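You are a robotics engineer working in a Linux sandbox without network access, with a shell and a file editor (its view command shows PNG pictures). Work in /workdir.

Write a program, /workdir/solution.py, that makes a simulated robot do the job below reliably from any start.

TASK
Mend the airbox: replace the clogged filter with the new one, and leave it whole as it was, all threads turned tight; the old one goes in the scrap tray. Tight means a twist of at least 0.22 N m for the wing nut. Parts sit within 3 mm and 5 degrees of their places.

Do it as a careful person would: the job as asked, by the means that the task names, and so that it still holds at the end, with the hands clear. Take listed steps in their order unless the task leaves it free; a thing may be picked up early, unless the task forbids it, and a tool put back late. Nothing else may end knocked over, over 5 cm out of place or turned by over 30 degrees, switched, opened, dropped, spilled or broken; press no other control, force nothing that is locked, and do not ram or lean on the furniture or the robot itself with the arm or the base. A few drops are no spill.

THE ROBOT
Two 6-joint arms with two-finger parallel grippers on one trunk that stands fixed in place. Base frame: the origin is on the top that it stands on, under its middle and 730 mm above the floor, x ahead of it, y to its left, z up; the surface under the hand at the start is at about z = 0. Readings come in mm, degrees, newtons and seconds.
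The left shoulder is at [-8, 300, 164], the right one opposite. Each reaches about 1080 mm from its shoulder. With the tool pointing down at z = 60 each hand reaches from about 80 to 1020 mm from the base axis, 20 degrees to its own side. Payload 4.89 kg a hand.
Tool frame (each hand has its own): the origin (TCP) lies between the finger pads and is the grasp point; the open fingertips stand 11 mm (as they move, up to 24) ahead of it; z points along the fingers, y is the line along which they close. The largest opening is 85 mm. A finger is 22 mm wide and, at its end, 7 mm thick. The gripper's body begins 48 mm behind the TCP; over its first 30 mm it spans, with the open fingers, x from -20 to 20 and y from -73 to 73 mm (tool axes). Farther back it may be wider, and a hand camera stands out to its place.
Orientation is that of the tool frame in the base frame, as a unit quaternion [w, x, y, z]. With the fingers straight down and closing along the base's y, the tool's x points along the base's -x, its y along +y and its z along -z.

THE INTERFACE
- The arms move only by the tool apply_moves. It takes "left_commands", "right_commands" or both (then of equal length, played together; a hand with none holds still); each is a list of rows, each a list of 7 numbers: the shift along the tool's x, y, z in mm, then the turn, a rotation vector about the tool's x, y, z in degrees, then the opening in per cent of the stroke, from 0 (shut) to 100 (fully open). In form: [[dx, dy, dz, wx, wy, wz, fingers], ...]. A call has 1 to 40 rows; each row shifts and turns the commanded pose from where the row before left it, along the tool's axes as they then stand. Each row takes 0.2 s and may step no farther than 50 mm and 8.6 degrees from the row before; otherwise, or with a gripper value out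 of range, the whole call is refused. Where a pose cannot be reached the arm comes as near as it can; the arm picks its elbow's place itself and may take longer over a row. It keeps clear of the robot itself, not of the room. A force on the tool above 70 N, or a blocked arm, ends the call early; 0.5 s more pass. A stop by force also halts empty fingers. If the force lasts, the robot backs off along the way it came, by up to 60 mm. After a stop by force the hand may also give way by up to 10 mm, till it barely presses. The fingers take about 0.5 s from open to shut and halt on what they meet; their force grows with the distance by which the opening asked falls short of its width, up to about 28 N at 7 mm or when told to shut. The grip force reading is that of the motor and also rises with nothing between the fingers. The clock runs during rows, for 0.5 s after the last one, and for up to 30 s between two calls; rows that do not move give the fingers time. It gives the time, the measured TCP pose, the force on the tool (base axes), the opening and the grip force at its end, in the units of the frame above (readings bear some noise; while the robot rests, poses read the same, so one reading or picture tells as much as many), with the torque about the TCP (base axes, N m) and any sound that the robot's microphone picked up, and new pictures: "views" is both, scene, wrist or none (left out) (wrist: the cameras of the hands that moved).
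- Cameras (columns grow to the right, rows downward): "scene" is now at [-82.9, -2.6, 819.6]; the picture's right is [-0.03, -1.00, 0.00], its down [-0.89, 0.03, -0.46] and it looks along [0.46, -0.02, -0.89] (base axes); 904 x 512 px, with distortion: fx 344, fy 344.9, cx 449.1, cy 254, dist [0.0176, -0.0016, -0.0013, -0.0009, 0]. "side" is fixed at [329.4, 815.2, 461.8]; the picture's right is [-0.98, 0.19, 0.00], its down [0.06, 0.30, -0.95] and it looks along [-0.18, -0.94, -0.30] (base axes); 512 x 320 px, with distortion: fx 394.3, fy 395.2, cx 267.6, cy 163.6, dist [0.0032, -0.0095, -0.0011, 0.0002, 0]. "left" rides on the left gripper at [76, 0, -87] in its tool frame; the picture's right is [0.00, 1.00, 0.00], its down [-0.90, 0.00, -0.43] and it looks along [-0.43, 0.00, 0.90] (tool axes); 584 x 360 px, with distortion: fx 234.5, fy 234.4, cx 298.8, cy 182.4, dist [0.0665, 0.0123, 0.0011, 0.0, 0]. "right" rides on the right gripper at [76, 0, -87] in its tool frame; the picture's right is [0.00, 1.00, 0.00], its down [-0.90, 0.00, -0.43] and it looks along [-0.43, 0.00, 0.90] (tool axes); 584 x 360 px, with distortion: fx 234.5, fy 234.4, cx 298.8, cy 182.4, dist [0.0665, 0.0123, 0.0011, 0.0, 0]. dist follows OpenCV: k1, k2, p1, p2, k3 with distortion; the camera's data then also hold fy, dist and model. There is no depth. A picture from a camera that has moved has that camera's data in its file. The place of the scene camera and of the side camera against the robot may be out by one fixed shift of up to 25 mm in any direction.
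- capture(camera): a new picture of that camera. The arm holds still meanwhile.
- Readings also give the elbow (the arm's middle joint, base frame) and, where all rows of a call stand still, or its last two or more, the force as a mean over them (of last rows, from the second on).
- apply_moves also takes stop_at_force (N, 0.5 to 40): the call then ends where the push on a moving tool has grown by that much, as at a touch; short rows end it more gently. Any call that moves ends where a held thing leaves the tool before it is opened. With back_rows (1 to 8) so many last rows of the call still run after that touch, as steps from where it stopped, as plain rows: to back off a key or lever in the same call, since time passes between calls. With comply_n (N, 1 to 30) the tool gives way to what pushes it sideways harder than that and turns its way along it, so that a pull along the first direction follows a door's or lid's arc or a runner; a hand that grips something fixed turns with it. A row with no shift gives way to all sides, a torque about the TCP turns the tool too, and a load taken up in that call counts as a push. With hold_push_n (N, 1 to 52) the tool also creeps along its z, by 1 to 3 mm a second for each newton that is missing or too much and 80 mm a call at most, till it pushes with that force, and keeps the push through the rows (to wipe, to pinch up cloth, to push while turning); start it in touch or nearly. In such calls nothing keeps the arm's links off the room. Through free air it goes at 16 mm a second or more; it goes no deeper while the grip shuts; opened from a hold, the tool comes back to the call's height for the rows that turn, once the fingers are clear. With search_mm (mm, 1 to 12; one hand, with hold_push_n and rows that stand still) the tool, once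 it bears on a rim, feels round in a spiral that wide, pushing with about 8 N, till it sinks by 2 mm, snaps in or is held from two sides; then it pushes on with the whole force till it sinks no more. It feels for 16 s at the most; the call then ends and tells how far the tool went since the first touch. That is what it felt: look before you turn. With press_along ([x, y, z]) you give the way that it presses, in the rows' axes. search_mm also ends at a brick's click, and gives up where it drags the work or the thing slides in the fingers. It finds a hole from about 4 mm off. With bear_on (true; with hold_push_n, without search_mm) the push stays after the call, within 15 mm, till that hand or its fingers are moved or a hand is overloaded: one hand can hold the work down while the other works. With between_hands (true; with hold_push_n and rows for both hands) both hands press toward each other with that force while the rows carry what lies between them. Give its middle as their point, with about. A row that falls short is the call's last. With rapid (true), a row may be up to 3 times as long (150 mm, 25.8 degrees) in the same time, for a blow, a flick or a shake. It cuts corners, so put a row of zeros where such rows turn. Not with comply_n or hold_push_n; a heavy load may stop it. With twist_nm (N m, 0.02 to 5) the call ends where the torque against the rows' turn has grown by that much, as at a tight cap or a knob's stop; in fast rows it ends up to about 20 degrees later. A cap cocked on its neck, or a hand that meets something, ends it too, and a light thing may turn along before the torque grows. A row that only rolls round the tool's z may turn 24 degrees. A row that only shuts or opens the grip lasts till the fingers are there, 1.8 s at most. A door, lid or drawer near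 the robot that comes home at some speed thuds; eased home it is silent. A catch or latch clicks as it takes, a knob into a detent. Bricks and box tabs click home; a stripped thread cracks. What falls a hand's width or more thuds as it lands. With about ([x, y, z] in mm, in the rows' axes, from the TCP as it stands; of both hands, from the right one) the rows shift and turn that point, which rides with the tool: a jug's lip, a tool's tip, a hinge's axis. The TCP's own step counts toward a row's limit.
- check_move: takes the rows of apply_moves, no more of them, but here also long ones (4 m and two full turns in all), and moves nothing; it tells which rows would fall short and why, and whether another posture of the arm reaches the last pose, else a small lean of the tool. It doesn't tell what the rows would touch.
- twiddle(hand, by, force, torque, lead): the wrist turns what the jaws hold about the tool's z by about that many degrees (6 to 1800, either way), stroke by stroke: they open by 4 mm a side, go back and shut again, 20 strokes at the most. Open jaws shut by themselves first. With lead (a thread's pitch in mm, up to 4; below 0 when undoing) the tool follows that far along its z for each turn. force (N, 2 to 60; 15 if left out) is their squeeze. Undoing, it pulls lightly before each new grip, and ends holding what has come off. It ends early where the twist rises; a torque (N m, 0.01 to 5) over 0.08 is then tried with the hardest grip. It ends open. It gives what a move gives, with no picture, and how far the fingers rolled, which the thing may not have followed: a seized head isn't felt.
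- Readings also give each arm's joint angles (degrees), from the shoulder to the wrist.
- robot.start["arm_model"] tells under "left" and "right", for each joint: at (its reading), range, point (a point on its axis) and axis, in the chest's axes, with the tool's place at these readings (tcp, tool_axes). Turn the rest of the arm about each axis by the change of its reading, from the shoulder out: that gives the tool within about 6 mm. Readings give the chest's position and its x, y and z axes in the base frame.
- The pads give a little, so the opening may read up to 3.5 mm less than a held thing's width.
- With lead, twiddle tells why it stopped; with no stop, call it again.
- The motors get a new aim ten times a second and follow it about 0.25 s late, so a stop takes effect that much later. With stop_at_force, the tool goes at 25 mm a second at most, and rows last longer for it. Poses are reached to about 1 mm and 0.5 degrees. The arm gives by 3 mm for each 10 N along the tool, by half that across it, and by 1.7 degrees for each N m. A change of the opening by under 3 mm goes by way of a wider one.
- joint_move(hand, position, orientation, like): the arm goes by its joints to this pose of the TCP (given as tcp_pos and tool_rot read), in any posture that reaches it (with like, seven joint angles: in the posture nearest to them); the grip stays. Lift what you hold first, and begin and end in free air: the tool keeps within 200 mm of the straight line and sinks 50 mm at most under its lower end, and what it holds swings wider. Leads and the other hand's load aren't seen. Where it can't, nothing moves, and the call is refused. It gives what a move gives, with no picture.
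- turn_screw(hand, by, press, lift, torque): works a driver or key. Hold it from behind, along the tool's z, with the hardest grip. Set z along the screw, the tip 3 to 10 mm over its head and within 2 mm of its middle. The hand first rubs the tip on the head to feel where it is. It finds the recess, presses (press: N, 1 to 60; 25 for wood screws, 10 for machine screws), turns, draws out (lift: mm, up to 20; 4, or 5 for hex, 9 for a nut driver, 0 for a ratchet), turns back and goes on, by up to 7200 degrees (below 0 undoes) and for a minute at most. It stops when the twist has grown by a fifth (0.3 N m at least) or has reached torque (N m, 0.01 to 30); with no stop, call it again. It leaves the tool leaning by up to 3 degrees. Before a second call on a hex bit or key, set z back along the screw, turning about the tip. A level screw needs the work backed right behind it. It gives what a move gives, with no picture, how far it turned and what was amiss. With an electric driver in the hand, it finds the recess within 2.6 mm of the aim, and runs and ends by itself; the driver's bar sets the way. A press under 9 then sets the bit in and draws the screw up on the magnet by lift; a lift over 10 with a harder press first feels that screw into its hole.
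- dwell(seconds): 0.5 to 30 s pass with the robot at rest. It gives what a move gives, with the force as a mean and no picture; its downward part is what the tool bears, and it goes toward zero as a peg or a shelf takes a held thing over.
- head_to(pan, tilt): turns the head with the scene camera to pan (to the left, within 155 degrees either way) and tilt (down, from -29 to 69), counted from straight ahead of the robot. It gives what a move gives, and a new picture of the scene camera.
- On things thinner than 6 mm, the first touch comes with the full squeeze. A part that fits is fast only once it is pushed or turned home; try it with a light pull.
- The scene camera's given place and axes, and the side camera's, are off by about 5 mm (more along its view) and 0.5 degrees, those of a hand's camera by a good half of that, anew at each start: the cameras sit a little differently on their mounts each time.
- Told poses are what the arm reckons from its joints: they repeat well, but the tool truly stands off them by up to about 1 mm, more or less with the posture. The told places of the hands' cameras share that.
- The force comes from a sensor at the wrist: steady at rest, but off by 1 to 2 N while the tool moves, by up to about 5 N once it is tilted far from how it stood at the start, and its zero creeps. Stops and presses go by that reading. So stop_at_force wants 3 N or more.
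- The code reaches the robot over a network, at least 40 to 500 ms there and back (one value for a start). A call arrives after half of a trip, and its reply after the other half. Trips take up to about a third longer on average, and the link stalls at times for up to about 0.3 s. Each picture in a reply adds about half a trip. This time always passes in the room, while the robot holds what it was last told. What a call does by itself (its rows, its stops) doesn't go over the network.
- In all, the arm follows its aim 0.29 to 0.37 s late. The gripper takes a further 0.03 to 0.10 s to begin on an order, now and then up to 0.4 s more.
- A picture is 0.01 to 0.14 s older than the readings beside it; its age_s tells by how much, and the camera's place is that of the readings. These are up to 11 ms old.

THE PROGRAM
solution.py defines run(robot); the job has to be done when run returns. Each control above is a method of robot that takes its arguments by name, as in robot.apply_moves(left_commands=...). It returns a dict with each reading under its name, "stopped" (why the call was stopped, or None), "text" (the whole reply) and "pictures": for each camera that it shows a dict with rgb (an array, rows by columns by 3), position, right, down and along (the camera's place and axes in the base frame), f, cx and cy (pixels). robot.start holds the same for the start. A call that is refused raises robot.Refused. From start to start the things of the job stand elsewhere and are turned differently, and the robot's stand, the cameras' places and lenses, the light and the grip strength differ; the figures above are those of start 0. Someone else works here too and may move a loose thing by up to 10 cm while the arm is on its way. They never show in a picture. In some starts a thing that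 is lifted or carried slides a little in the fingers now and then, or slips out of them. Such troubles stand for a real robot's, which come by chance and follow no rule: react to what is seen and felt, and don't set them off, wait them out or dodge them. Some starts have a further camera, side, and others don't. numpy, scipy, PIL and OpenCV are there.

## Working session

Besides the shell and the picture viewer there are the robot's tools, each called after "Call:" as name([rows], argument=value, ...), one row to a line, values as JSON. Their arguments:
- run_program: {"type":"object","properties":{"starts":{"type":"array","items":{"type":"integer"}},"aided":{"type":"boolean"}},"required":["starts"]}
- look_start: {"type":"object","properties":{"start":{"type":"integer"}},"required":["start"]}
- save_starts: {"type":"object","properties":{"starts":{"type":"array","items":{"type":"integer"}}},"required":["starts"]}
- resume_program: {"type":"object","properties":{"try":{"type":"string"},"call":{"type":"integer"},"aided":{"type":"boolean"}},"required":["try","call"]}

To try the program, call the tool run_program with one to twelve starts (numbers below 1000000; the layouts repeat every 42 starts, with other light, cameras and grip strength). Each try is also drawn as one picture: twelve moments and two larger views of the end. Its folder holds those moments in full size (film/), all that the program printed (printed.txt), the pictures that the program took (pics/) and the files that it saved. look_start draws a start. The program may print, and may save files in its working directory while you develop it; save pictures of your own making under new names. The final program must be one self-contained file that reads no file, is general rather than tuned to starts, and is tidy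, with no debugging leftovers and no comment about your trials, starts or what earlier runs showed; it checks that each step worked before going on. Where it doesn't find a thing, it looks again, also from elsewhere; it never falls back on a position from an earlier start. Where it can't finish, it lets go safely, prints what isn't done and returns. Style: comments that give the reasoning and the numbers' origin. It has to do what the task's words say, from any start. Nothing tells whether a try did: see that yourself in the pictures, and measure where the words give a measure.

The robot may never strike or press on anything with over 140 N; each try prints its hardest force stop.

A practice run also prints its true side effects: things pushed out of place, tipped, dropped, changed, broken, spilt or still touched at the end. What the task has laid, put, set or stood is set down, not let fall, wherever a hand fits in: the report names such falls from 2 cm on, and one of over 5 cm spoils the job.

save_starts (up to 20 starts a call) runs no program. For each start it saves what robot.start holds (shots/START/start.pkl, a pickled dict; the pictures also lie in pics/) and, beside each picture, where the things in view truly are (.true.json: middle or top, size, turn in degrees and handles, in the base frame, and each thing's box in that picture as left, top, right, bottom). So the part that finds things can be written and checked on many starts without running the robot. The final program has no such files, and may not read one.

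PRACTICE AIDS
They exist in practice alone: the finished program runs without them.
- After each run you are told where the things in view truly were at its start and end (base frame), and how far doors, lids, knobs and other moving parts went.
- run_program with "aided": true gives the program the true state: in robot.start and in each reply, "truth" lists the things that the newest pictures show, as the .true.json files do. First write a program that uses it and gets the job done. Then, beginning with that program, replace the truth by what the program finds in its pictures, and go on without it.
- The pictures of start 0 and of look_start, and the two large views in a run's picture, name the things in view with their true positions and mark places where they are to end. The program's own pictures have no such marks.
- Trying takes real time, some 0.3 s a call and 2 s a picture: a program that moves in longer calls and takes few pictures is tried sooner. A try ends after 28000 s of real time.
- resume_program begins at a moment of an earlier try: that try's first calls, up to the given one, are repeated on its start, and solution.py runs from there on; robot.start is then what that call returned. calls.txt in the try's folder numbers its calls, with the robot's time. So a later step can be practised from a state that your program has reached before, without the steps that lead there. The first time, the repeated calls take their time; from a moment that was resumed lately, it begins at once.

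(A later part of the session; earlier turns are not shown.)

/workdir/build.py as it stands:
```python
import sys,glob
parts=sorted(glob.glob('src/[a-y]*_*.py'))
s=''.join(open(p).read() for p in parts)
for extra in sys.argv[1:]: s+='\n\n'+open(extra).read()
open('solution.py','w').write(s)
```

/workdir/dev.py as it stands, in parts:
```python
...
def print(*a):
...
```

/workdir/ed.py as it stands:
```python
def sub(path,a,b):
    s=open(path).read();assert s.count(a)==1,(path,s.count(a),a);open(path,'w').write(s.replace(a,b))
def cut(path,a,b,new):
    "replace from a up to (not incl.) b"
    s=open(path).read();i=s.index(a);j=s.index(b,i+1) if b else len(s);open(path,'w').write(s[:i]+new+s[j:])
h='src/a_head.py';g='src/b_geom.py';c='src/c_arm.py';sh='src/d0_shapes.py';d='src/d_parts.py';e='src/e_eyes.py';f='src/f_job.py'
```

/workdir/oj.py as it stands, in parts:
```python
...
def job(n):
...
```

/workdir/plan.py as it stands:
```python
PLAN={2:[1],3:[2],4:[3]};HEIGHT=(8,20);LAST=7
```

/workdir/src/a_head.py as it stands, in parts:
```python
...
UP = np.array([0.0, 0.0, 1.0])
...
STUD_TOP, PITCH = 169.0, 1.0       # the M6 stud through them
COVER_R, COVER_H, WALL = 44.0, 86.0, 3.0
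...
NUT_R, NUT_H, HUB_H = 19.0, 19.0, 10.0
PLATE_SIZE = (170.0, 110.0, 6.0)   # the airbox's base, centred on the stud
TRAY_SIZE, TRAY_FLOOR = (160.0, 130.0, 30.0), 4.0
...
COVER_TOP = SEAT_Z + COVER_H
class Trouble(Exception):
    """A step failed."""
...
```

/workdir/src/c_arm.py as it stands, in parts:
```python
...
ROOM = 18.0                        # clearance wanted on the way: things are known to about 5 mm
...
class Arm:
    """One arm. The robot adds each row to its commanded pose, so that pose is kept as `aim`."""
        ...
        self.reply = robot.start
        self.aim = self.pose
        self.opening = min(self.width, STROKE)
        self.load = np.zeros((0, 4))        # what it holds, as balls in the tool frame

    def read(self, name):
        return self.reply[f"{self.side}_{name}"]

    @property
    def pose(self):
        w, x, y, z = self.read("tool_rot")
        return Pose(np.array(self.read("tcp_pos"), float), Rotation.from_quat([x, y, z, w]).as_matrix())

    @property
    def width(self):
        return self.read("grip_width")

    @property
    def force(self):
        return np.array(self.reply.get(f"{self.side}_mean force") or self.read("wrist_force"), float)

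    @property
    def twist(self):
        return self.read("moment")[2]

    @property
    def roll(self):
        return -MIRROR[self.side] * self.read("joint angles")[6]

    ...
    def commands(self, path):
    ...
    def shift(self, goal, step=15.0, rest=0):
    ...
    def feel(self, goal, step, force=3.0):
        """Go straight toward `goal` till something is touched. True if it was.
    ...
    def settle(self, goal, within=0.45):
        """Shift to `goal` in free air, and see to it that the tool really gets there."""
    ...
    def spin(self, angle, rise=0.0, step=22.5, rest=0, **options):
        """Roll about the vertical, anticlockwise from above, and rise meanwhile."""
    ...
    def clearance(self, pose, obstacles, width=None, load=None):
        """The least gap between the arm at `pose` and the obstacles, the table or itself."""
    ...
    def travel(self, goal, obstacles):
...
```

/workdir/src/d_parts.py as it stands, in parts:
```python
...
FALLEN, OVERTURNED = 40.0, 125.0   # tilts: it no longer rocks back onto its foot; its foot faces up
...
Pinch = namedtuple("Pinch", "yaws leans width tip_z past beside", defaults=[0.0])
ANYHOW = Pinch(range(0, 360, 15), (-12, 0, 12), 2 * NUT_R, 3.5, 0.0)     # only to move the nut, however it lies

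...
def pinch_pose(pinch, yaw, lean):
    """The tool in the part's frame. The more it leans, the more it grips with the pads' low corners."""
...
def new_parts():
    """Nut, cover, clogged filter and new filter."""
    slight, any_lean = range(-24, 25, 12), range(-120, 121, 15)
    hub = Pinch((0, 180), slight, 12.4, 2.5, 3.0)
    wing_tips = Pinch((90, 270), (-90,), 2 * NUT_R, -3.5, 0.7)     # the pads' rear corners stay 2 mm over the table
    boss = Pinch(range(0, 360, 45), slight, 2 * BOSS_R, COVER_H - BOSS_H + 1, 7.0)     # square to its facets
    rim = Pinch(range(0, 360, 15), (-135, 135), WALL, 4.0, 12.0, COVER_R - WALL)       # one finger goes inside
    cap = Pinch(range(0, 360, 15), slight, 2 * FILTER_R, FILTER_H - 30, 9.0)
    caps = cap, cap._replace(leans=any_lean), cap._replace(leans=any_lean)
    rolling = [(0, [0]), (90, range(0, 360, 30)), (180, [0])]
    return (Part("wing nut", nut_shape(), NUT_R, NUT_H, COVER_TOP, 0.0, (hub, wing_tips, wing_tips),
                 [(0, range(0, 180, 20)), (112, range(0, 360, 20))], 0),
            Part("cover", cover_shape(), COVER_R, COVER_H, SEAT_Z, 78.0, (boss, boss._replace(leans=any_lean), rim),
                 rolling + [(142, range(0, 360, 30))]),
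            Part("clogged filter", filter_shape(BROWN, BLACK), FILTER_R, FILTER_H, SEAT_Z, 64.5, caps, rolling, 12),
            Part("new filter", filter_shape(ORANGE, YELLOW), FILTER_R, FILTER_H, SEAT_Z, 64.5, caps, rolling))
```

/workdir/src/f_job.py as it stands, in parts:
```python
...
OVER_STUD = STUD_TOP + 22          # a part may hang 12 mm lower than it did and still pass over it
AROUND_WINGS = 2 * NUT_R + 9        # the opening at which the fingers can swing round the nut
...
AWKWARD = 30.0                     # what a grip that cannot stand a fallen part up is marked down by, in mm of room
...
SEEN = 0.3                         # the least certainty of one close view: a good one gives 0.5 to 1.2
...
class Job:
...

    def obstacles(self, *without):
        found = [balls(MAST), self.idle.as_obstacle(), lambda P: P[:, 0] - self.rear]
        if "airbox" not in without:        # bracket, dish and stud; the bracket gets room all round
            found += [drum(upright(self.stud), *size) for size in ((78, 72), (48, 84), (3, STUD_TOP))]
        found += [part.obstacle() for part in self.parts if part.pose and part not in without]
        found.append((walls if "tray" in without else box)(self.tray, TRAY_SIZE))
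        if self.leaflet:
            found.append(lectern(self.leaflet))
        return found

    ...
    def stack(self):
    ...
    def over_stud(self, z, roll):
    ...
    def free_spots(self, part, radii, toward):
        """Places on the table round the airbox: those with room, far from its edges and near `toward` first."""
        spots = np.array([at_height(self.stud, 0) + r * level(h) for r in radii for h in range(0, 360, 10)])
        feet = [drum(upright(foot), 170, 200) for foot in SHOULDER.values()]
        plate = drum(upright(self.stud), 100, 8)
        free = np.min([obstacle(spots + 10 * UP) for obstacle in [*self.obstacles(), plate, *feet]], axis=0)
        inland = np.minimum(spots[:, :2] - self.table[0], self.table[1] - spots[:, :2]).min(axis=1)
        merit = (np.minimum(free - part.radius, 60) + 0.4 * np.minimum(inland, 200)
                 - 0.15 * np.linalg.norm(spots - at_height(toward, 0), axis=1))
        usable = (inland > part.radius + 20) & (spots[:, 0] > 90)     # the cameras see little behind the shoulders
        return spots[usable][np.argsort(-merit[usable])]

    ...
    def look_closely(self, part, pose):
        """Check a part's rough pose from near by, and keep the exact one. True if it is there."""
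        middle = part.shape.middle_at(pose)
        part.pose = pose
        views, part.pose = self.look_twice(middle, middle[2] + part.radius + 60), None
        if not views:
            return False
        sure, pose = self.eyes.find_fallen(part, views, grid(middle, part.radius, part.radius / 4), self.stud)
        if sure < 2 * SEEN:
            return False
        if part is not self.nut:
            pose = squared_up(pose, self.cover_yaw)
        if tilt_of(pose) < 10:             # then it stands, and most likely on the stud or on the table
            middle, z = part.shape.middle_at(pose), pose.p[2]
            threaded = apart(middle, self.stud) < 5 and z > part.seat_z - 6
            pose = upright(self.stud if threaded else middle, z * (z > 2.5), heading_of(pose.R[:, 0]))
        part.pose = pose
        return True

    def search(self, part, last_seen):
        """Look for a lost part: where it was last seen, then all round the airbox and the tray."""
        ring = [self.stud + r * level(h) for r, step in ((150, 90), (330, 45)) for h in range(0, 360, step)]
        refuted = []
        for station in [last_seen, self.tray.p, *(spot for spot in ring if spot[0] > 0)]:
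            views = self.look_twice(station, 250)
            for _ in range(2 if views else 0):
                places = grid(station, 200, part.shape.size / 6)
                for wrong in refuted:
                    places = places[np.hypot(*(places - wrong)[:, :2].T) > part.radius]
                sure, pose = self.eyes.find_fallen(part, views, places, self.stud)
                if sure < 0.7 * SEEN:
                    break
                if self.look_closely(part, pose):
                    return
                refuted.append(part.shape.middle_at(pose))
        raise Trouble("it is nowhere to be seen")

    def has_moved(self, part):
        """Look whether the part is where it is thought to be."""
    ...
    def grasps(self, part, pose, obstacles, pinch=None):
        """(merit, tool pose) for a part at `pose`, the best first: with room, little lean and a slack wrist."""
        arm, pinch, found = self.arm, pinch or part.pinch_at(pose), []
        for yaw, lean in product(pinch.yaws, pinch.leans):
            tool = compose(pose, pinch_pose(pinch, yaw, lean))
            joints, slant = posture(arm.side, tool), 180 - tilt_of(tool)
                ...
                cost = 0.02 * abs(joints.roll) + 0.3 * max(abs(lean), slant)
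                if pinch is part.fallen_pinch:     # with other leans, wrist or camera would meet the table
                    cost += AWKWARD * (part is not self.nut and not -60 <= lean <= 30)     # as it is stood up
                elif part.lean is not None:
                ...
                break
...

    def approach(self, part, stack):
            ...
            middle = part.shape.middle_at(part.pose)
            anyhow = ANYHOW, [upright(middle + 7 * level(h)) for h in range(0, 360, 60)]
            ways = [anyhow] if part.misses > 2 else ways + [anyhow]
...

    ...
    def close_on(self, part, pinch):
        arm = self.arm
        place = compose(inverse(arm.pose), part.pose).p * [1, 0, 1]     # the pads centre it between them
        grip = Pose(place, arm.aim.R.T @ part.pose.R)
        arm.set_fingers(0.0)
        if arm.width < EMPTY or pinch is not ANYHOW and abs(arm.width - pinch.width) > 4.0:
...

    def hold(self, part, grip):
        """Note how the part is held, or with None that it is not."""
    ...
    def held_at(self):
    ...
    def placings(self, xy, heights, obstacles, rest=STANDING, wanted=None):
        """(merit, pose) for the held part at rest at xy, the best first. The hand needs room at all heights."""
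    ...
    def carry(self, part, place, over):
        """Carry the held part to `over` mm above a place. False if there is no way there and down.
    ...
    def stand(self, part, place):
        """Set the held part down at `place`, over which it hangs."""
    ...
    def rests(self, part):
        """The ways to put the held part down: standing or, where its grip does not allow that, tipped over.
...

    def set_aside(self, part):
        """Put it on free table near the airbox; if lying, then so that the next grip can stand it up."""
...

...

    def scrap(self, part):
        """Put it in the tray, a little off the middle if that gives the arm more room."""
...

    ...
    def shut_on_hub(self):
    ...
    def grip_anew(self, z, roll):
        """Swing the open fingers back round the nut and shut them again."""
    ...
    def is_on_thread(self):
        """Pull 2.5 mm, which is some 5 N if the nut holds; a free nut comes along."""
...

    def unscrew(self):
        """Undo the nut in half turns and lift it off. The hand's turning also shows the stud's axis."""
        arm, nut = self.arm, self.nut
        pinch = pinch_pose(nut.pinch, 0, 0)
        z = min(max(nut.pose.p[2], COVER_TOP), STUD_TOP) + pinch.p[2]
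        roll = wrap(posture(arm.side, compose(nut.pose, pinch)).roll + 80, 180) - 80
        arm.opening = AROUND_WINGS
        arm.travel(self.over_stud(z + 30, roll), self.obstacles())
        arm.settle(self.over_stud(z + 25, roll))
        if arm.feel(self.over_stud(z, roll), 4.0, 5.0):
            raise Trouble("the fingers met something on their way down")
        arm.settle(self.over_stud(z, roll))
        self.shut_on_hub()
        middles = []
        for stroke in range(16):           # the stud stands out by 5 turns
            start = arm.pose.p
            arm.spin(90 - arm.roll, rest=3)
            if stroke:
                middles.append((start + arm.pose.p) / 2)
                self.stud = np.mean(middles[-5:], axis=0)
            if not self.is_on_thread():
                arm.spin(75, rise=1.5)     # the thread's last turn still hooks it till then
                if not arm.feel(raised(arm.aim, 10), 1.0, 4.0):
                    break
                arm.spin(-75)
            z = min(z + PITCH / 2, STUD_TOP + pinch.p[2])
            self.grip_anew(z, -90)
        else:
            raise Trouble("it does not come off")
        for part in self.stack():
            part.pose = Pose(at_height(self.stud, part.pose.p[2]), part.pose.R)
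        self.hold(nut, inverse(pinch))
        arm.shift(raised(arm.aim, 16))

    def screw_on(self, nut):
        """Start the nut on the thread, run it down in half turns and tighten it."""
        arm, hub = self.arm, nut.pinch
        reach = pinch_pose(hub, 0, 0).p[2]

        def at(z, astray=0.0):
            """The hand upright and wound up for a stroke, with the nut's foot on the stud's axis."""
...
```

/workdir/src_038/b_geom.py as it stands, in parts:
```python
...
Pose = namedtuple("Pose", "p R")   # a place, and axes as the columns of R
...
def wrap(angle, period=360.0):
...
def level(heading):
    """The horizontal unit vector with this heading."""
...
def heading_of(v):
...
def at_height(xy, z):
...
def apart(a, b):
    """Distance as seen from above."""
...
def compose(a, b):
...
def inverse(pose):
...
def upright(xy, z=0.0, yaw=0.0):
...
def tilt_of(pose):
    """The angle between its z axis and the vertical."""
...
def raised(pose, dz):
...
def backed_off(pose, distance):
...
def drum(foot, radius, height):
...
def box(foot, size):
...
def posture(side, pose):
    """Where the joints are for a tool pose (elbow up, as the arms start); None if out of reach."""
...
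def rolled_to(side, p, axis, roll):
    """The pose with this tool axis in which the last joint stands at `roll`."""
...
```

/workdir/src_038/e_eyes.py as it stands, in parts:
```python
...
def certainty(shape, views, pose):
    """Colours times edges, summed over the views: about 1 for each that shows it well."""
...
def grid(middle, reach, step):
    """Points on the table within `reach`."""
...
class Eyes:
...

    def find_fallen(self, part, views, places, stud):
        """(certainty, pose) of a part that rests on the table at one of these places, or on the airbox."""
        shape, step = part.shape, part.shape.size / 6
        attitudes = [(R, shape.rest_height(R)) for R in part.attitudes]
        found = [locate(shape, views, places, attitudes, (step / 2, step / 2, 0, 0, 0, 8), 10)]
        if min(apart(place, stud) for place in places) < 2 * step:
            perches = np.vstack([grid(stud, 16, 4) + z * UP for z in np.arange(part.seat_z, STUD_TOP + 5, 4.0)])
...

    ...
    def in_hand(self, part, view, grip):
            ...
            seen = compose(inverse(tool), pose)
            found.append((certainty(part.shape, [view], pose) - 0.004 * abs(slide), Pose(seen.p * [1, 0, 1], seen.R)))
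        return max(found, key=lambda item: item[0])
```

```bash
cd /workdir && python3 - <<'E'
from ed import *
sub(d,"WALL, 4.0, 12.0, COVER_R - WALL)       # one finger goes inside","WALL, -3.0, 22.0, COVER_R - WALL)      # one finger goes 12 mm into it")
sub(d,"(-12, 0, 12), 2 * NUT_R","(-12, 0, 12, 24, 45), 2 * NUT_R")
# eyes
sub(e,'''    def find_fallen(self, part, views, places, stud):
        """(certainty, pose) of a part that rests on the table at one of these places, or on the airbox."""
''','''    def find_fallen(self, part, views, places, stud, hint):
        """(certainty, pose) of a part that rests at one of these places, on the airbox, or as `hint` has it."""
''')
sub(e,'''(step / 2, step / 2, 0, 0, 0, 8), 10)]
''','''(step / 2, step / 2, 0, 0, 0, 8), 10),
                 (certainty(shape, views, hint), hint)]
''')
sub(e,"Pose(seen.p * [1, 0, 1], seen.R)))","Pose(np.where([1, 0, 1], seen.p, grip.p), seen.R)))")
# job
sub(f,'''        if "airbox" not in without:        # bracket, dish and stud; the bracket gets room all round
            found += [drum(upright(self.stud), *size) for size in ((78, 72), (48, 84), (3, STUD_TOP))]
''','''        if "airbox" not in without:        # the bracket with its pipe, the dish and the stud
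            found += [box(compose(self.plate, upright((24, 0))), (86, 68, 72)),
                      drum(upright(self.stud, 62), 48, 22), drum(upright(self.stud), 3, STUD_TOP)]
''')
sub(f,'''    def obstacles(self, *without):
''','''    @property
    def plate(self):
        """The airbox's base; its x runs toward the tray, on whose side the bracket stands."""
        return upright(self.stud, 0.0, heading_of(self.tray.p - self.stud))

    def on_ground(self, places):
        """These places on what lies under them: the table, the airbox's base or the tray's floor."""
        heights = [np.where(box(foot, size)(places * [1, 1, 0] + UP) < 0, z, 0.0)
                   for foot, size, z in ((self.plate, PLATE_SIZE, PLATE_SIZE[2]), (self.tray, TRAY_SIZE, TRAY_FLOOR))]
        return np.column_stack([places[:, :2], sum(heights)])

    def obstacles(self, *without):
''')
sub(f,"        plate = drum(upright(self.stud), 100, 8)\n","        plate = box(self.plate, PLATE_SIZE)\n")
sub(f,"        usable = (inland > part.radius + 20) & (spots[:, 0] > 90)     # the cameras see little behind the shoulders\n",
"""        in_sight = spots[:, 0] > 90        # the cameras see little behind the shoulders
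        usable = (free > part.radius) & (inland > part.radius + 20) & in_sight
""")
sub(f,'''        sure, pose = self.eyes.find_fallen(part, views, grid(middle, part.radius, part.radius / 4), self.stud)
        if sure < 2 * SEEN:
''','''        places = self.on_ground(grid(middle, part.radius, part.radius / 4))
        sure, pose = self.eyes.find_fallen(part, views, places, self.stud, pose)
        if sure < 1.5 * SEEN:
''')
sub(f,"places = grid(station, 200, part.shape.size / 6)","places = self.on_ground(grid(station, 200, part.shape.size / 6))")
sub(f,"sure, pose = self.eyes.find_fallen(part, views, places, self.stud)\n","sure, pose = self.eyes.find_fallen(part, views, places, self.stud, upright(self.stud, part.seat_z))\n")
sub(f,"if pinch is part.fallen_pinch:     # with","if tilt_of(pose) > FALLEN:         # with")
sub(f,"anyhow = ANYHOW, [upright(middle + 7 * level(h)) for h in range(0, 360, 60)]",
"anyhow = ANYHOW, [upright(p, p[2]) for p in self.on_ground(grid(middle, 7, 7))]")
sub(f,'''        place = compose(inverse(arm.pose), part.pose).p * [1, 0, 1]     # the pads centre it between them
        grip = Pose(place, arm.aim.R.T @ part.pose.R)
''','''        x, _, z = compose(inverse(arm.pose), part.pose).p      # across them, the pads draw it into place
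        grip = Pose(np.array([x, pinch.beside, z]), arm.aim.R.T @ part.pose.R)
''')
cut(f,"    def set_aside(self, part):","    def scrap(self","""    def side_places(self, part):
        \"\"\"Poses for it on free table near the airbox: those with room in their order, then the tighter ones.\"\"\"
        obstacles, spots = self.obstacles(), self.free_spots(part, range(170, 311, 20), self.stud)
        if part is self.nut and self.cover in self.stack() and self.old in self.stack():
            spots = sorted(spots, key=lambda spot: -min(apart(spot, spots[0]), 130))     # the best is kept for the cover

        def is_handy(place):
            \"\"\"Whether the next grip can stand it up.\"\"\"
            return any(merit > -AWKWARD / 2 for merit, _ in self.grasps(part, place, obstacles))
        for rest in self.rests(part):
            lying, tight = tilt_of(rest) > FALLEN, []
            for spot in spots:
                options = self.placings(spot, (0, 45), obstacles, rest)
                for merit, place in islice((each for each in options[:6] if not lying or is_handy(each[1])), 1):
                    if merit > ROOM:
                        yield place
                    else:
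                        tight.append((merit, place))
            yield from (place for _, place in sorted(tight, key=lambda option: -option[0]))

    def set_aside(self, part):
        for place in self.side_places(part):
            if self.carry(part, place, 35.0):
                self.stand(part, place)
                if tilt_of(place) < FALLEN:
                    part.pose = upright(part.pose.p, 0.0, heading_of(place.R[:, 0]))
                self.has_moved(part)
                return
        raise Trouble("there is no free place for it")

""")
cut(f,"    def unscrew(self):","    def screw_on(self",'''    def unscrew(self):
        """Undo the nut and lift it off."""
        arm, nut = self.arm, self.nut
        pinch = pinch_pose(nut.pinch, 0, 0)
        z = min(max(nut.pose.p[2], COVER_TOP), STUD_TOP) + pinch.p[2]
        roll = wrap(posture(arm.side, compose(nut.pose, pinch)).roll + 80, 180) - 80
        arm.opening = AROUND_WINGS
        arm.travel(self.over_stud(z + 30, roll), self.obstacles())
        arm.settle(self.over_stud(z + 25, roll))
        if arm.feel(self.over_stud(z, roll), 4.0, 5.0):
            raise Trouble("the fingers met something on their way down")
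        arm.settle(self.over_stud(z, roll))
        self.shut_on_hub()
        if self.is_on_thread():            # one that only sits on the stud's tip would jam if it were turned
            self.run_off(z, STUD_TOP + pinch.p[2])
        self.hold(nut, inverse(pinch))
        arm.shift(raised(arm.aim, OVER_STUD + 5 - self.held_at().p[2]))

    def run_off(self, z, top):
        """Half turns till the nut is free, while the hand rises from z to `top`. They also show the stud's axis."""
        arm, middles = self.arm, []
        for stroke in range(16):           # the stud stands out by 5 turns
            start = arm.pose.p
            arm.spin(90 - arm.roll, rest=3)
            if stroke:
                middles.append((start + arm.pose.p) / 2)
                self.stud = np.mean(middles[-5:], axis=0)
            if not self.is_on_thread():
                arm.spin(75, rise=1.5)     # the thread's last turn still hooks it till then
                if not arm.feel(raised(arm.aim, 10), 1.0, 4.0):
                    break
                arm.spin(-75)
            z = min(z + PITCH / 2, top)
            self.grip_anew(z, -90)
        else:
            raise Trouble("it does not come off")
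        for part in self.stack():
            part.pose = Pose(at_height(self.stud, part.pose.p[2]), part.pose.R)

''')
E
cat > t49.py <<'E'
from oj import *
for n in list(range(0,42)):
    j=job(n);t0=time.time();out=[]
    for part in (j.nut,j.cover):
        g=inverse(pinch_pose(part.pinch,0,0));j.arm.aim=rolled_to(j.arm.side,at_height(j.stud,191+g.p[2]),-UP,165 if part is j.nut else -22)
        j.hold(part,g);j.arm.w=part.pinch.width;j.arm.opening=0
        pl=next(j.side_places(part),None)
        if pl is None: out.append('NONE');continue
        m=j.placings(pl.p,(0,45),j.obstacles())[0][0]
        ok=j.carry(part,pl,35.)
        out.append(f'{pl.p[:2]} m{m:.0f} {ok}');j.hold(part,None);part.pose=pl
    print(n,j.lay,out,f'{time.time()-t0:.1f}s')
E
OMP_NUM_THREADS=1 python3 t49.py
```

```text
0 A ['[275.  151.1] m26 True', '[159.5  67.4] m26 True'] 0.3s
1 A ['[316.4 122.2] m22 True', '[159.5  67.4] m26 True'] 0.8s
2 A ['[159.5  67.4] m26 True', '[277.2 -15. ] m26 True'] 0.4s
3 B ['[275.  -81.9] m26 True', '[140.5 -67.4] m26 True'] 0.3s
4 A ['[130.  70.] m22 True', '[ 275.5 -222.1] m26 True'] 0.7s
5 A ['[130.  70.] m22 True', '[289.7 -41.9] m26 True'] 0.7s
6 A ['[ 290.9 -235. ] m22 True', '[159.5  67.4] m26 True'] 1.6s
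7 A ['[159.5  67.4] m26 True', '[277.2 -15. ] m26 True'] 0.3s
8 A ['[290.7  91.5] m25 True', '[159.5  67.4] m26 True'] 0.3s
9 A ['[260.2   9.3] m26 True', '[159.5  67.4] m26 True'] 0.3s
10 A ['[245.   99.2] m20 True', '[ 329.3 -337.5] m21 True'] 2.8s
11 A ['[ 260.2 -209.3] m22 True', '[159.5  67.4] m26 True'] 0.5s
12 A ['[130.  70.] m22 True', '[ 294.5 -195. ] m26 True'] 0.7s
13 A ['[260.2   9.3] m26 True', '[159.5  67.4] m26 True'] 0.3s
14 A ['[260.2   9.3] m26 True', '[159.5  67.4] m26 True'] 0.3s
15 A ['[260.2   9.3] m26 True', '[159.5  67.4] m26 True'] 0.3s
16 A ['[130.  70.] m22 True', '[289.7 -41.9] m26 True'] 0.7s
17 C ['[370. 310.] m26 True', '[ 340.5 -167.4] m26 True'] 0.5s
18 A ['[201.8  97.3] m19 True', '[ 367.5 -299.3] m25 False'] 2.6s
19 A ['[285.  168.5] m24 True', '[159.5  67.4] m26 True'] 0.6s
20 A ['[260.2   9.3] m26 True', '[159.5  67.4] m26 True'] 0.3s
21 A ['[ 93.5 106.8] m18 True', '[ 329.3 -337.5] m21 True'] 2.4s
22 A ['[ 260.2 -209.3] m22 True', '[ 329.3 -337.5] m21 True'] 1.4s
23 B ['[292.1 245.5] m19 True', '[140.5 -67.4] m26 True'] 0.4s
24 A ['[130.  70.] m22 True', '[265.   60.9] m26 True'] 0.7s
25 A ['[255.  116.5] m26 True', '[ 329.3 -337.5] m21 False'] 2.1s
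26 A ['[303.6 106.8] m26 True', '[159.5  67.4] m26 True'] 0.2s
27 A ['[245.   99.2] m22 True', '[ 367.5 -299.3] m25 False'] 3.3s
28 B ['[292.1 245.5] m19 True', '[140.5 -67.4] m26 True'] 0.3s
29 A ['[ 260.2 -209.3] m22 True', '[225.   64.5] m26 True'] 0.4s
30 A ['[260.2   9.3] m26 True', '[ 329.3 -337.5] m21 True'] 0.3s
31 A ['[285.  168.5] m25 True', '[159.5  67.4] m26 True'] 0.4s
32 A ['[159.5  67.4] m26 True', '[277.8  76.2] m26 True'] 0.2s
33 A ['[ 277.2 -185. ] m24 True', '[159.5  67.4] m26 True'] 0.4s
34 A ['[ 260.2 -209.3] m22 True', '[159.5  67.4] m26 True'] 0.7s
35 A ['[ 260.2 -209.3] m22 True', '[159.5  67.4] m26 True'] 0.5s
36 A ['[159.5  67.4] m26 True', '[290.9  35. ] m26 True'] 0.3s
37 C ['[222.8  85. ] m26 True', '[370. 190.] m26 True'] 0.3s
38 A ['[ 260.2 -209.3] m22 True', '[159.5  67.4] m26 True'] 0.7s
39 B ['[275.  -81.9] m26 True', '[140.5 -67.4] m26 True'] 0.3s
40 A ['[ 260.2 -209.3] m22 True', '[265.   60.9] m26 True'] 0.3s
41 A ['[ 93.5 106.8] m18 True', '[ 329.3 -337.5] m21 False'] 2.7s
```

```bash
cd /workdir && cat > t53.py <<'E'
import glob,re,os
for d in sorted(glob.glob('runs/03[2-4]*')+glob.glob('runs/041*')):
    lines=open(d+'/out.txt').read().split('\n');t0=None;pos=None
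    for i,l in enumerate(lines):
        m=re.match(r'\s+([\d.]+) #\d+ (close_on|is_on_thread -> False)',l)
        if m: t0=float(m[1])+(3.5 if 'thread' in m[2] else 0)
        if 'it slipped' in l:
            p=[x for x in lines[:i] if 'RAISED' in x or 'left the tool' in x][-3:]
            s=[x for x in p if 'left the tool' in x and 'stop' in x] or p[-1:]
            t=float(re.search(r'([\d.]+)',s[-1])[1]);nx=[x for x in lines[i:] if 'look_closely' in x and 'True' in x]
            print(d[5:],l.split(':')[0],f'{t-t0:.1f}s',re.findall(r'\[[-\d. ]+\]',s[-1])[-2 if 'RAISED' in s[-1] else 0],'->',re.search(r'\[.*?/t\d+',nx[0])[0] if nx else None)
E
python3 t53.py
```

```text
033_start1 cover 7.4s [169.8   5.  287.5] -> [121.3  32.6   0.5]/y12/t0
033_start1 cover 2.1s [121.6  35.7 128.4] -> [119.4  34.6   0.1]/y-13/t1
033_start16 wing nut 8.7s [130.6 -98.6 223.5] -> [ 227.7 -155.2    2.3]/y21/t4
033_start20 wing nut 9.1s [ 234.4 -192.2  110.1] -> [ 237.7 -196.8   -0.7]/y2/t1
033_start27 cover 15.0s [ 350.9 -288.   131.6] -> [ 352.5 -288.5   -1. ]/y9/t0
033_start27 wing nut 9.4s [173.7  23.2 224.6] -> [179.8  32.1  -0.4]/y20/t2
033_start38 cover 12.0s [ 353.5 -340.   133.1] -> [ 380.7 -355.6   -0.2]/y-12/t0
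033_start6 cover 2.6s [ 129.5 -100.9  207.5] -> [ 134.  -115.4   80.9]/y35/t30
033_start6 cover 6.6s [ 313.  -319.2  288.7] -> [ 328.9 -339.     0.1]/y-0/t0
033_start9 cover 15.1s [227.7  65.  132.5] -> [225.1  69.7  -0.5]/y9/t1
034_start16 wing nut 10.1s [ 294.3 -196.1   62.9] -> [ 295.3 -195.7    2. ]/y-0/t9
034_start16 new filter 8.9s [ -38.9 -234.3  175.1] -> None
034_start27 clogged filter 10.0s [134.8  42.1 127.3] -> [57.2 56.2 26.6]/y62/t89
034_start47 clogged filter 10.9s [136.8  41.7 145.2] -> [137.1  39.9  -1. ]/y8/t1
034_start47 new filter 5.1s [ 157.5 -231.1  118.3] -> [ 160.  -227.2    0.5]/y5/t1
034_start47 cover 5.0s [306.4  48.7 276.8] -> [281.7  31.6   0.4]/y-39/t1
034_start81 cover 5.3s [304.2 -57.8 286.7] -> None
041_start100 new filter 7.0s [ 166.  -199.2  245.2] -> [ 174.  -223.7    0. ]/y-10/t0
041_start102 wing nut -1.0s [129.1 -98.8 198.1] -> [249.4  19.5   9.2]/y-110/t112
041_start13 wing nut 4.8s [ 288.9 -158.5  216.8] -> [ 288.6 -158.6    0. ]/y29/t0
041_start13 wing nut 5.3s [ 250.8 -144.1  223. ] -> [ 312.5 -194.6    9.2]/y-148/t112
041_start16 wing nut 3.8s [130.2 -99.8 225.5] -> [129.2 -99.5 167.9]/y100/t2
041_start38 cover 4.8s [129.4 -99.5 266.1] -> [129.9 -97.5  83. ]/y-15/t3
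041_start8 wing nut 2.5s [366.8  99.4  59.1] -> [365.8  94.    9.2]/y-164/t112
041_start81 wing nut 6.3s [191.1 219.3 135.3] -> None
041_start9 cover 11.9s [203.6  27.3 137.8] -> [204.3  26.9  -0.3]/y-24/t1
```

```bash
cd /workdir; echo 'PLAN={2:[1,1,1]};HEIGHT=(8,20);LAST=3' > plan.py; python3 build.py dev.py dev_drop.py plan.py
```

```text
(no output)
```

Call:
run_program(starts=[2,3,17,7], aided=true)

```text
start 2: the program ran to its end; ended at 677 s after 354 calls; force stops 0; side effects: none; picture: runs/044_start2/film.png
truly, at the start (base frame, mm): new filter middle [277.0, -133.0, 33.0], turned 151.0 degrees; airbox cover middle [130.0, -100.0, 121.0], turned -90.0 degrees; wing nut middle [130.0, -100.0, 174.0], turned -90.0 degrees; scrap tray top [140.0, 230.0, 4.0], turned -90.0 degrees; leaflet middle [468.0, -135.0, 133.0], turned -84.0 degrees
truly, at the end (base frame, mm): new filter middle [277.0, -133.0, 33.0], turned 151.0 degrees; airbox cover middle [285.0, 172.0, 44.0], turned 123.0 degrees; wing nut middle [277.0, -32.0, 10.0], turned -62.0 degrees; clogged filter middle [130.0, -100.0, 111.0], turned -90.0 degrees; scrap tray top [140.0, 230.0, 4.0], turned -90.0 degrees; scrap tray middle [140.0, 230.0, 15.0], turned -90.0 degrees; leaflet middle [468.0, -135.0, 133.0], turned -84.0 degrees
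DROPPED cover found [216.4  47.   85.8]/y90/t180
RESTORED cover [244.9 154.7  44. ]/y-55/t90
RESTORED cover [160.   67.3   0. ]/y-120/t0
DROPPED cover found [122.4  29.2  43. ]/y42/t90
RESTORED cover [159.4  66.5   0. ]/y120/t0
DROPPED cover found [266.9  10.6  82.3]/y90/t177
cover: it does not keep still
The airbox is mended.

start 3: the program ran to its end; ended at 902 s after 473 calls; force stops 0; side effects: none; picture: runs/044_start3/film.png
truly, at the start (base frame, mm): new filter middle [275.0, 251.0, 33.0], turned 131.0 degrees; airbox cover middle [170.0, 100.0, 121.0], turned 90.0 degrees; wing nut middle [170.0, 100.0, 174.0], turned 90.0 degrees; scrap tray top [160.0, -230.0, 4.0], turned 90.0 degrees
truly, at the end (base frame, mm): new filter middle [275.0, 251.0, 33.0], turned 131.0 degrees; airbox cover middle [56.0, 93.0, 44.0], turned -132.0 degrees; wing nut middle [273.0, -83.0, 10.0], turned -150.0 degrees; clogged filter middle [170.0, 100.0, 111.0], turned 90.0 degrees; scrap tray top [160.0, -230.0, 4.0], turned 90.0 degrees; leaflet middle [-180.0, 146.0, 133.0], turned 93.0 degrees
DROPPED cover found [145.5 -92.9  79. ]/y-6/t144
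RESTORED cover [ 58.3 -86.1  44. ]/y-76/t90
RESTORED cover [140.9 -67.    0. ]/y120/t0
cover: no drop place
cover: no drop place
DROPPED cover found [88.6 64.8 42.3]/y138/t89
cover: it is no longer there
cover: it is no longer there
cover: it is no longer there
cover: it is no longer there
cover: it is no longer there
cover: it is no longer there
cover: it is no longer there
cover: it is no longer there
cover: it is no longer there
cover: it is no longer there
cover: it is no longer there
cover: it is no longer there
Stopped: the cover could not be handled. Not done: drop; take the cover off

start 17: the program ran to its end; ended at 534 s after 268 calls; force stops 0; side effects: none; picture: runs/044_start17/film.png
truly, at the start (base frame, mm): new filter middle [381.0, 193.0, 33.0], turned 7.0 degrees; airbox cover middle [370.0, 0.0, 121.0], turned 90.0 degrees; wing nut middle [370.0, 0.0, 174.0], turned 90.0 degrees; scrap tray top [360.0, -330.0, 4.0], turned 90.0 degrees; scrap tray middle [360.0, -330.0, 15.0], turned 90.0 degrees; leaflet middle [171.0, 83.0, 133.0], turned 87.0 degrees
truly, at the end (base frame, mm): new filter middle [381.0, 193.0, 33.0], turned 7.0 degrees; airbox cover middle [341.0, -167.0, 43.0], turned 164.0 degrees; wing nut middle [371.0, 309.0, 10.0], turned -150.0 degrees; clogged filter middle [370.0, 0.0, 111.0], turned 90.0 degrees; scrap tray top [360.0, -330.0, 4.0], turned 90.0 degrees; scrap tray middle [360.0, -330.0, 15.0], turned 90.0 degrees; leaflet middle [171.0, 83.0, 133.0], turned 87.0 degrees
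DROPPED cover found [ 327.7 -150.6   41.5]/y8/t88
RESTORED cover [ 340.3 -168.2    0. ]/y-60/t0
DROPPED cover found [ 191.6 -185.6   42.4]/y-167/t90
RESTORED cover [ 340.4 -167.3    0. ]/y-60/t0
DROPPED cover found [ 336.6 -122.8   43. ]/y-59/t90
The airbox is mended.

start 7: the program ran to its end; ended at 673 s after 637 calls; force stops 0; side effects: none; picture: runs/044_start7/film.png
truly, at the start (base frame, mm): new filter middle [289.0, -202.0, 33.0], turned 63.0 degrees; airbox cover middle [130.0, -100.0, 121.0], turned -90.0 degrees; wing nut middle [130.0, -100.0, 174.0], turned -90.0 degrees; scrap tray top [140.0, 230.0, 4.0], turned -90.0 degrees; leaflet middle [477.0, -33.0, 133.0], turned -79.0 degrees
truly, at the end (base frame, mm): new filter middle [289.0, -202.0, 33.0], turned 63.0 degrees; airbox cover middle [276.0, -12.0, 43.0], turned -26.0 degrees; wing nut middle [160.0, 67.0, 10.0], turned -60.0 degrees; clogged filter middle [130.0, -100.0, 111.0], turned -90.0 degrees; scrap tray top [140.0, 230.0, 4.0], turned -90.0 degrees; leaflet middle [477.0, -33.0, 133.0], turned -79.0 degrees; scrap tray middle [140.0, 230.0, 15.0], turned -90.0 degrees
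DROPPED cover found [215.3 -20.   79.1]/y101/t144
RESTORED cover [217.1  67.   44. ]/y65/t90
cover: the left arm did not get to [262.  43. 124.]
Stopped: it is nowhere to be seen. Not done: drop; drop; take the cover off
```

```bash
cd /workdir; sed -n '/RESTORED/,$p' runs/044_start7/out.txt | cut -c1-200 | head -40; echo; tac runs/044_start3/out.txt | sed '/DROP cover/q' | tac | cut -c1-180 | head -24; echo; tac runs/044_start2/out.txt | sed '/DROPPED cover/q' | tac | grep -v make_way | cut -c1-150 | head -32
```

```text
RESTORED cover [217.1  67.   44. ]/y65/t90
   406.0 #24 make_way cover -> None @[155.1  53.8  89.1]/y150/t133 w26.8 r33 F[ 0.9  1.3 -0.8] T-0.2
   413.3 #24 approach cover . -> (P38.0/73.0, [300.9  24.9  51.7]/y163/t147) @[321.2   1.   97.9]/y163/t147 w61.9 r24 F[-0.8 -1.6  0.9] T-0.11
   413.3 #25 find_again cover . False -> (0.87, [216.5  67.1  44. ]/y66/t90) 
   422.3 #26 find_again cover . False -> (1.09, [216.4  67.1  44. ]/y66/t90) 
   426.9 #26 close_on cover P38.0/73.0 -> None @[301.2  25.2  51.5]/y163/t147 w37.6 r23 F[-0.4 -1.4  0.9] T-0.07
   428.5 #26 lift cover -> None @[301.1  25.5  66.4]/y163/t147 w37.6 r23 F[-0.1 -1.3 -0.5] T-0.08
   428.5 #27 in_hand cover . [77.3  0.  53.5]/y117/t120 -> (1.18, [78.4  0.  56.2]/y116/t119) 
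   428.5 #27 take cover -> None @[301.1  25.5  66.4]/y163/t147 w37.6 r23 F[-0.1 -1.3 -0.5] T-0.08
   436.5 #27 carry cover [277.2 -14.9   0. ]/y-30/t0 35.00 -> True @[274.2  -4.2 130.1]/y105/t119 w37.6 r-31 F[ 0.5  1.4 -1.1] T-0.19
   436.5 #28 in_hand cover . [78.4  0.  56.2]/y116/t119 -> (0.89, [78.6  0.  56.9]/y116/t119) 
   stop 443.5 [273.9  -3.8  97.3]/y105/t119 stopped in row 18 (left hand): the force on the tool changed by as much as was asked; the  []
   447.0 #28 stand cover [277.2 -14.9   0. ]/y-30/t0 -> RAISED @[269.7  15.5 108.5]/y105/t119 w59.6 r-35 F[0.9 0.2 0.1] T-0.19
cover: the left arm did not get to [262.  43. 124.]
   450.4 #28 let_go cover -> [276.8 -15.    0. ] @[269.6  15.6 108.4]/y106/t119 w81.5 r-34 F[0.9 1.  0.1] T-0.21
   450.4 #28 search cover [276.8 -15.    0. ] -> RAISED @[269.6  15.6 108.4]/y106/t119 w81.5 r-34 F[0.9 1.  0.1] T-0.21
Stopped: it is nowhere to be seen. Not done: drop; drop; take the cover off
   offsets {'left': array([ 2.2, -0.2, -3.9]), 'right': array([0., 0., 0.])} stud [130.  -99.9 194.5]

  DROP cover [59.  86.3 52.9]/y168/t77
   521.6 #44 find_fallen cover . . [170.2  99.8 194.1] [170.2  99.8  78. ]/y0/t0 -> (0.71, [61.4 89.9 82.5]/y-32/t175) 
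   532.9 #46 find_fallen cover . . [170.2  99.8 194.1] [61.4 89.9 82.5]/y-32/t175 -> (1.95, [88.6 64.8 42.3]/y-132/t89) 
   532.9 #46 look_closely cover [61.4 89.9 82.5]/y-32/t175 -> True @[ 58.5  91.4 143. ]/y-15/t180 w85.1 r90 F[ 0.7  1.1 -0.3] T0.0
   532.9 #46 search cover [ 31.9 118.3   0. ] -> None @[ 58.5  91.4 143. ]/y-15/t180 w85.1 r90 F[ 0.7  1.1 -0.3] T0.0
DROPPED cover found [88.6 64.8 42.3]/y138/t89
   532.9 #46 make_way cover -> None @[ 58.5  91.4 143. ]/y-15/t180 w85.1 r90 F[ 0.7  1.1 -0.3] T0.0
   543.1 #46 approach cover . -> (P38.0/73.0, [ 18.5 127.   51.1]/y138/t151) @[ -0.9 145.5  98.6]/y138/t150 w62.4 r-137 F[-1.7  1.1  0.8] T-0.03
   543.1 #47 find_again cover . False -> (0.12, [89.  64.7 42.3]/y139/t89) 
   543.1 #47 take cover -> RAISED @[ -0.9 145.5  98.6]/y138/t150 w62.4 r-137 F[-1.7  1.1  0.8] T-0.03
cover: it is no longer there
   548.5 #47 let_go cover -> [88.6 64.8 42.3] @[-21.6 163.4 146.4]/y138/t150 w84.3 r-139 F[-1.5  1.5  0.6] T-0.09
   559.5 #49 find_fallen cover . . [170.2  99.8 194.1] [170.2  99.8  78. ]/y0/t0 -> (1.93, [88.  65.1 40.8]/y-132/t89) 
   570.9 #51 find_fallen cover . . [170.2  99.8 194.1] [88.  65.1 40.8]/y-132/t89 -> (1.85, [88.5 64.9 42.9]/y-132/t90) 
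   570.9 #51 look_closely cover [88.  65.1 40.8]/y-132/t89 -> True @[ 56.2  93.9 144.7]/y165/t180 w84.3 r-90 F[ 1.1  0.8 -0.1] T-0.01
   570.9 #51 search cover [88.6 64.8 42.3] -> None @[ 56.2  93.9 144.7]/y165/t180 w84.3 r-90 F[ 1.1  0.8 -0.1] T-0.01
   570.9 #51 make_way cover -> None @[ 56.2  93.9 144.7]/y165/t180 w84.3 r-90 F[ 1.1  0.8 -0.1] T-0.01
   575.0 #51 approach cover . -> (P38.0/73.0, [ 18.5 127.2  51.3]/y138/t150) @[ -1.1 146.   98.1]/y138/t150 w62.4 r-138 F[-1.8  2.1  1. ] T-0.08
   575.0 #52 find_again cover . False -> (0.08, [89.1 64.3 42.9]/y139/t90) 
   575.0 #52 take cover -> RAISED @[ -1.1 146.   98.1]/y138/t150 w62.4 r-138 F[-1.8  2.1  1. ] T-0.08
cover: it is no longer there
   580.8 #52 let_go cover -> [88.5 64.9 42.9] @[-21.4 164.1 146. ]/y138/t150 w84.3 r-139 F[-1.4  1.4  0.8] T-0.08
   591.8 #54 find_fallen cover . . [170.2  99.8 194.1] [170.2  99.8  78. ]/y0/t0 -> (1.92, [88.3 65.2 40.8]/y-132/t89) 
   603.1 #56 find_fallen cover . . [170.2  99.8 194.1] [88.3 65.2 40.8]/y-132/t89 -> (1.88, [88.4 64.8 42.9]/y-132/t90) 

DROPPED cover found [266.9  10.6  82.3]/y90/t177
   554.9 #48 approach cover . -> (P3.0/-3.0, [244.6 -24.1  96.8]/y132/t136) @[273.4 -49.1 136.1]/y132/t136 w27.4 r0 F[0.  0.1 0. ] T0.01
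   554.9 #49 find_again cover . False -> (0.57, [265.5  10.6  82.3]/y93/t177) 
   559.3 #50 find_again cover . False -> (0.59, [267.7  10.6  82.3]/y122/t177) 
   563.1 #50 approach cover . -> (P3.0/-3.0, [246.  -24.6  96.3]/y134/t138) @[274.4 -49.2 135.9]/y135/t138 w27.4 r2 F[-0.1  0.2 -0.4] T0.0
   563.1 #51 find_again cover . False -> (0.57, [266.2  11.1  82.3]/y-156/t177) 
   569.4 #51 approach cover . -> (P3.0/-3.0, [228.   -7.6  92.2]/y126/t133) @[201.1  22.8 129.5]/y127/t133 w27.4 r1 F[ 1.8 -0.3 -0.8] T-0.07
   569.4 #52 find_again cover . False -> (0.96, [269.1   8.4  82.3]/y105/t177) 
   575.6 #52 approach cover . -> (P3.0/-3.0, [246.5 -26.2  96.6]/y132/t137) @[274.2 -51.8 136.1]/y132/t137 w27.4 r0 F[-0.9  0.6 -0.6] T-0.03
   575.6 #53 find_again cover . False -> (0.59, [266.7   9.8  82.3]/y66/t177) 
   581.7 #53 approach cover . -> (P3.0/-3.0, [228.7  -6.3  96.7]/y129/t135) @[207.5  26.3 134.7]/y129/t135 w27.4 r-3 F[ 1.8  0.  -0.3] T-0.13
   581.7 #54 find_again cover . False -> (1.12, [268.8   8.2  82.3]/y126/t177) 
   587.7 #54 approach cover . -> (P3.0/-3.0, [240.8 -22.5  95.8]/y125/t138) @[263.7 -51.9 136. ]/y125/t138 w27.4 r-3 F[-0.3  0.  -0.2] T-0.03
   587.7 #55 find_again cover . False -> (0.67, [266.6  10.5  82.3]/y-141/t177) 
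   593.7 #55 approach cover . -> (P3.0/-3.0, [228.4  -8.2  92. ]/y126/t134) @[201.5  21.2 129.5]/y126/t134 w27.4 r1 F[ 1.7  0.  -0.7] T-0.09
   593.7 #56 find_again cover . False -> (0.96, [266.6   6.9  82.3]/y-161/t177) 
   600.0 #56 approach cover . -> (P3.0/-3.0, [237.3 -23.7  92.9]/y127/t137) @[257.1 -55.8 132.4]/y127/t137 w27.4 r0 F[-0.2  0.3 -0.1] T-0.02
   600.0 #57 find_again cover . False -> (0.95, [266.4  11.4  82.3]/y-156/t177) 
   600.0 #57 take cover -> RAISED @[257.1 -55.8 132.4]/y127/t137 w27.4 r0 F[-0.2  0.3 -0.1] T-0.02
cover: it does not keep still
   605.6 #57 let_go cover -> [266.4  11.4  82.3] @[277.2 -88.3 172.9]/y127/t137 w49.3 r1 F[-0.2  0.4 -0.3] T-0.01
   619.2 #59 find_fallen cover . . [130.  -99.8 194.4] [130.  -99.8  78. ]/y0/t0 -> (1.04, [268.   11.4  79.7]/y-29/t171) 
   630.5 #61 find_fallen cover . . [130.  -99.8 194.4] [268.   11.4  79.7]/y-29/t171 -> (1.46, [266.3  10.7  82.3]/y12/t177) 
   630.5 #61 look_closely cover [268.   11.4  79.7]/y-29/t171 -> True @[262.7   6.4 140.9]/y-137/t180 w85.3 r90 F[ 0.4 -0.3 -0.1] T0.0
   630.5 #61 search cover [266.4  11.4  82.3] -> None @[262.7   6.4 140.9]/y-137/t180 w85.3 r90 F[ 0.4 -0.3 -0.1] T0.0
   636.6 #61 approach cover . -> (P3.0/-3.0, [243.7 -24.   96.3]/y133/t137) @[271.8 -49.6 136.3]/y133/t137 w26.6 r1 F[-0.5  0.1 -0.2] T-0.03
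   636.6 #62 find_again cover . False -> (0.59, [267.1  10.9  82.3]/y90/t177) 
   641.1 #63 find_again cover . False -> (0.69, [265.5   9.5  82.3]/y125/t177) 
   645.2 #63 approach cover . -> (P3.0/-3.0, [237.  -21.1  94.9]/y125/t138) @[258.5 -51.3 136.3]/y126/t138 w26.6 r-1 F[-0.1  0.4 -0.2] T0.0
   645.2 #64 find_again cover . False -> (0.66, [266.3  11.4  82.3]/y126/t177) 
   652.6 #65 find_again cover . False -> (0.78, [267.4  10.7  82.3]/y124/t177) 
   657.6 #65 close_on cover P3.0/-3.0 -> None @[236.8 -21.   94.8]/y126/t139 w5.8 r-2 F[ 0.2  0.2 -0.1] T0.0
```

```bash
cd /workdir && awk '$2>443 && $2<451' runs/044_start7/calls.txt | head -6
cat > x6.py <<'E'
np.set_printoptions(precision=1,suppress=True,linewidth=200)
def run(robot):
    arm=Arm(robot,'left');print(robot.start['text'][:600]);print(arm.read('joint angles'),arm.pose.p,posture('left',arm.pose))
    far=[lambda P:P[:,0]*0+500]
    for name,g in (('back',backed_off(arm.aim,30)),('up',raised(arm.aim,30)),('fwd',backed_off(arm.aim,-30)),('+x',Pose(arm.aim.p+[30,0,0],arm.aim.R)),('stay',arm.aim)):
        print(name,round(arm.clearance(g,far)),robot.check_move(**arm.commands([g]))['text'][:330])
E
python3 build.py x6.py
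```

```text
201 443.5 s apply_moves
202 445.6 s apply_moves
203 447.0 s apply_moves
204 449.1 s apply_moves
205 450.4 s apply_moves
```

Call:
resume_program(try="044_start7", call=203, aided=true)

```text
start 7: the program ran to its end; ended at 450 s after 5 calls; force stops 0; side effects: none; picture: runs/045_start7/film.png
truly, at the start (base frame, mm): new filter middle [289.0, -202.0, 33.0], turned 63.0 degrees; airbox cover middle [130.0, -100.0, 121.0], turned -90.0 degrees; wing nut middle [130.0, -100.0, 174.0], turned -90.0 degrees; scrap tray top [140.0, 230.0, 4.0], turned -90.0 degrees; leaflet middle [477.0, -33.0, 133.0], turned -79.0 degrees
truly, at the end (base frame, mm): new filter middle [289.0, -202.0, 33.0], turned 63.0 degrees; airbox cover middle [276.0, -12.0, 43.0], turned -26.0 degrees; wing nut middle [160.0, 67.0, 10.0], turned -60.0 degrees; clogged filter middle [130.0, -100.0, 111.0], turned -90.0 degrees; scrap tray top [140.0, 230.0, 4.0], turned -90.0 degrees; leaflet middle [477.0, -33.0, 133.0], turned -79.0 degrees; scrap tray middle [140.0, 230.0, 15.0], turned -90.0 degrees
t: 447.0
left_tcp_pos: [269.6, 15.5, 108.4]
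left_tool_rot: [0.401, 0.525, 0.684, -0.309]
left_wrist_force: [0.9, 0.2, 0.1]
left_moment: [-0.01, 0.03, -0.19]
left_grip_width: 59.6
left_grip_force: 0.1
left_joint angles: [20.2, 26.7, 0.0, 160.0, 232.6, 44.4, -34.6]
left_elbow: [237.0, 346.9, 544.0]
left hand out of reach, approached as far as the arm can: row 2 (row 2: the arm would meet the robot's body; short by 5.0 mm and 0.0 degrees)
right_tcp_pos: [224.9, -440.0, 724.6]
right_tool_rot: [-0.001, 0.501, 0.866, 0.0]
right_wrist_force: [-0.5, -0.4, 0.0]
right_moment: [0.07, -0.08, -0.01]
right_
[20.2, 26.7, 0.0, 160.0, 232.6, 44.4, -34.6] [269.6  15.5 108.4] Posture(heading=-20.28032011570124, inward=array([-0.3, -0.9,  0. ]), elbow=array([238.6, 354. , 543.9]), knuckle=array([150.1, 243.9, 154.5]), wrist=array([215.4, 219.7, 226.3]), roll=-34.57222075817004)
back -1000 left hand would fall short: row 1 (row 1: the arm would meet the robot's body; short by 30.0 mm and 0.0 degrees; another posture of the arm reaches the last pose)
up 20 left hand would fall short: row 1 (row 1: the arm would meet the robot's body; short by 4.0 mm and 0.0 degrees; no clear posture reaches the last pose from here; it does with the tool turned by [-2.0, 7.0, -13.0] degrees about the base axes)
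fwd 50 every row is in reach
+x 37 every row is in reach
stay 19 every row is in reach
```

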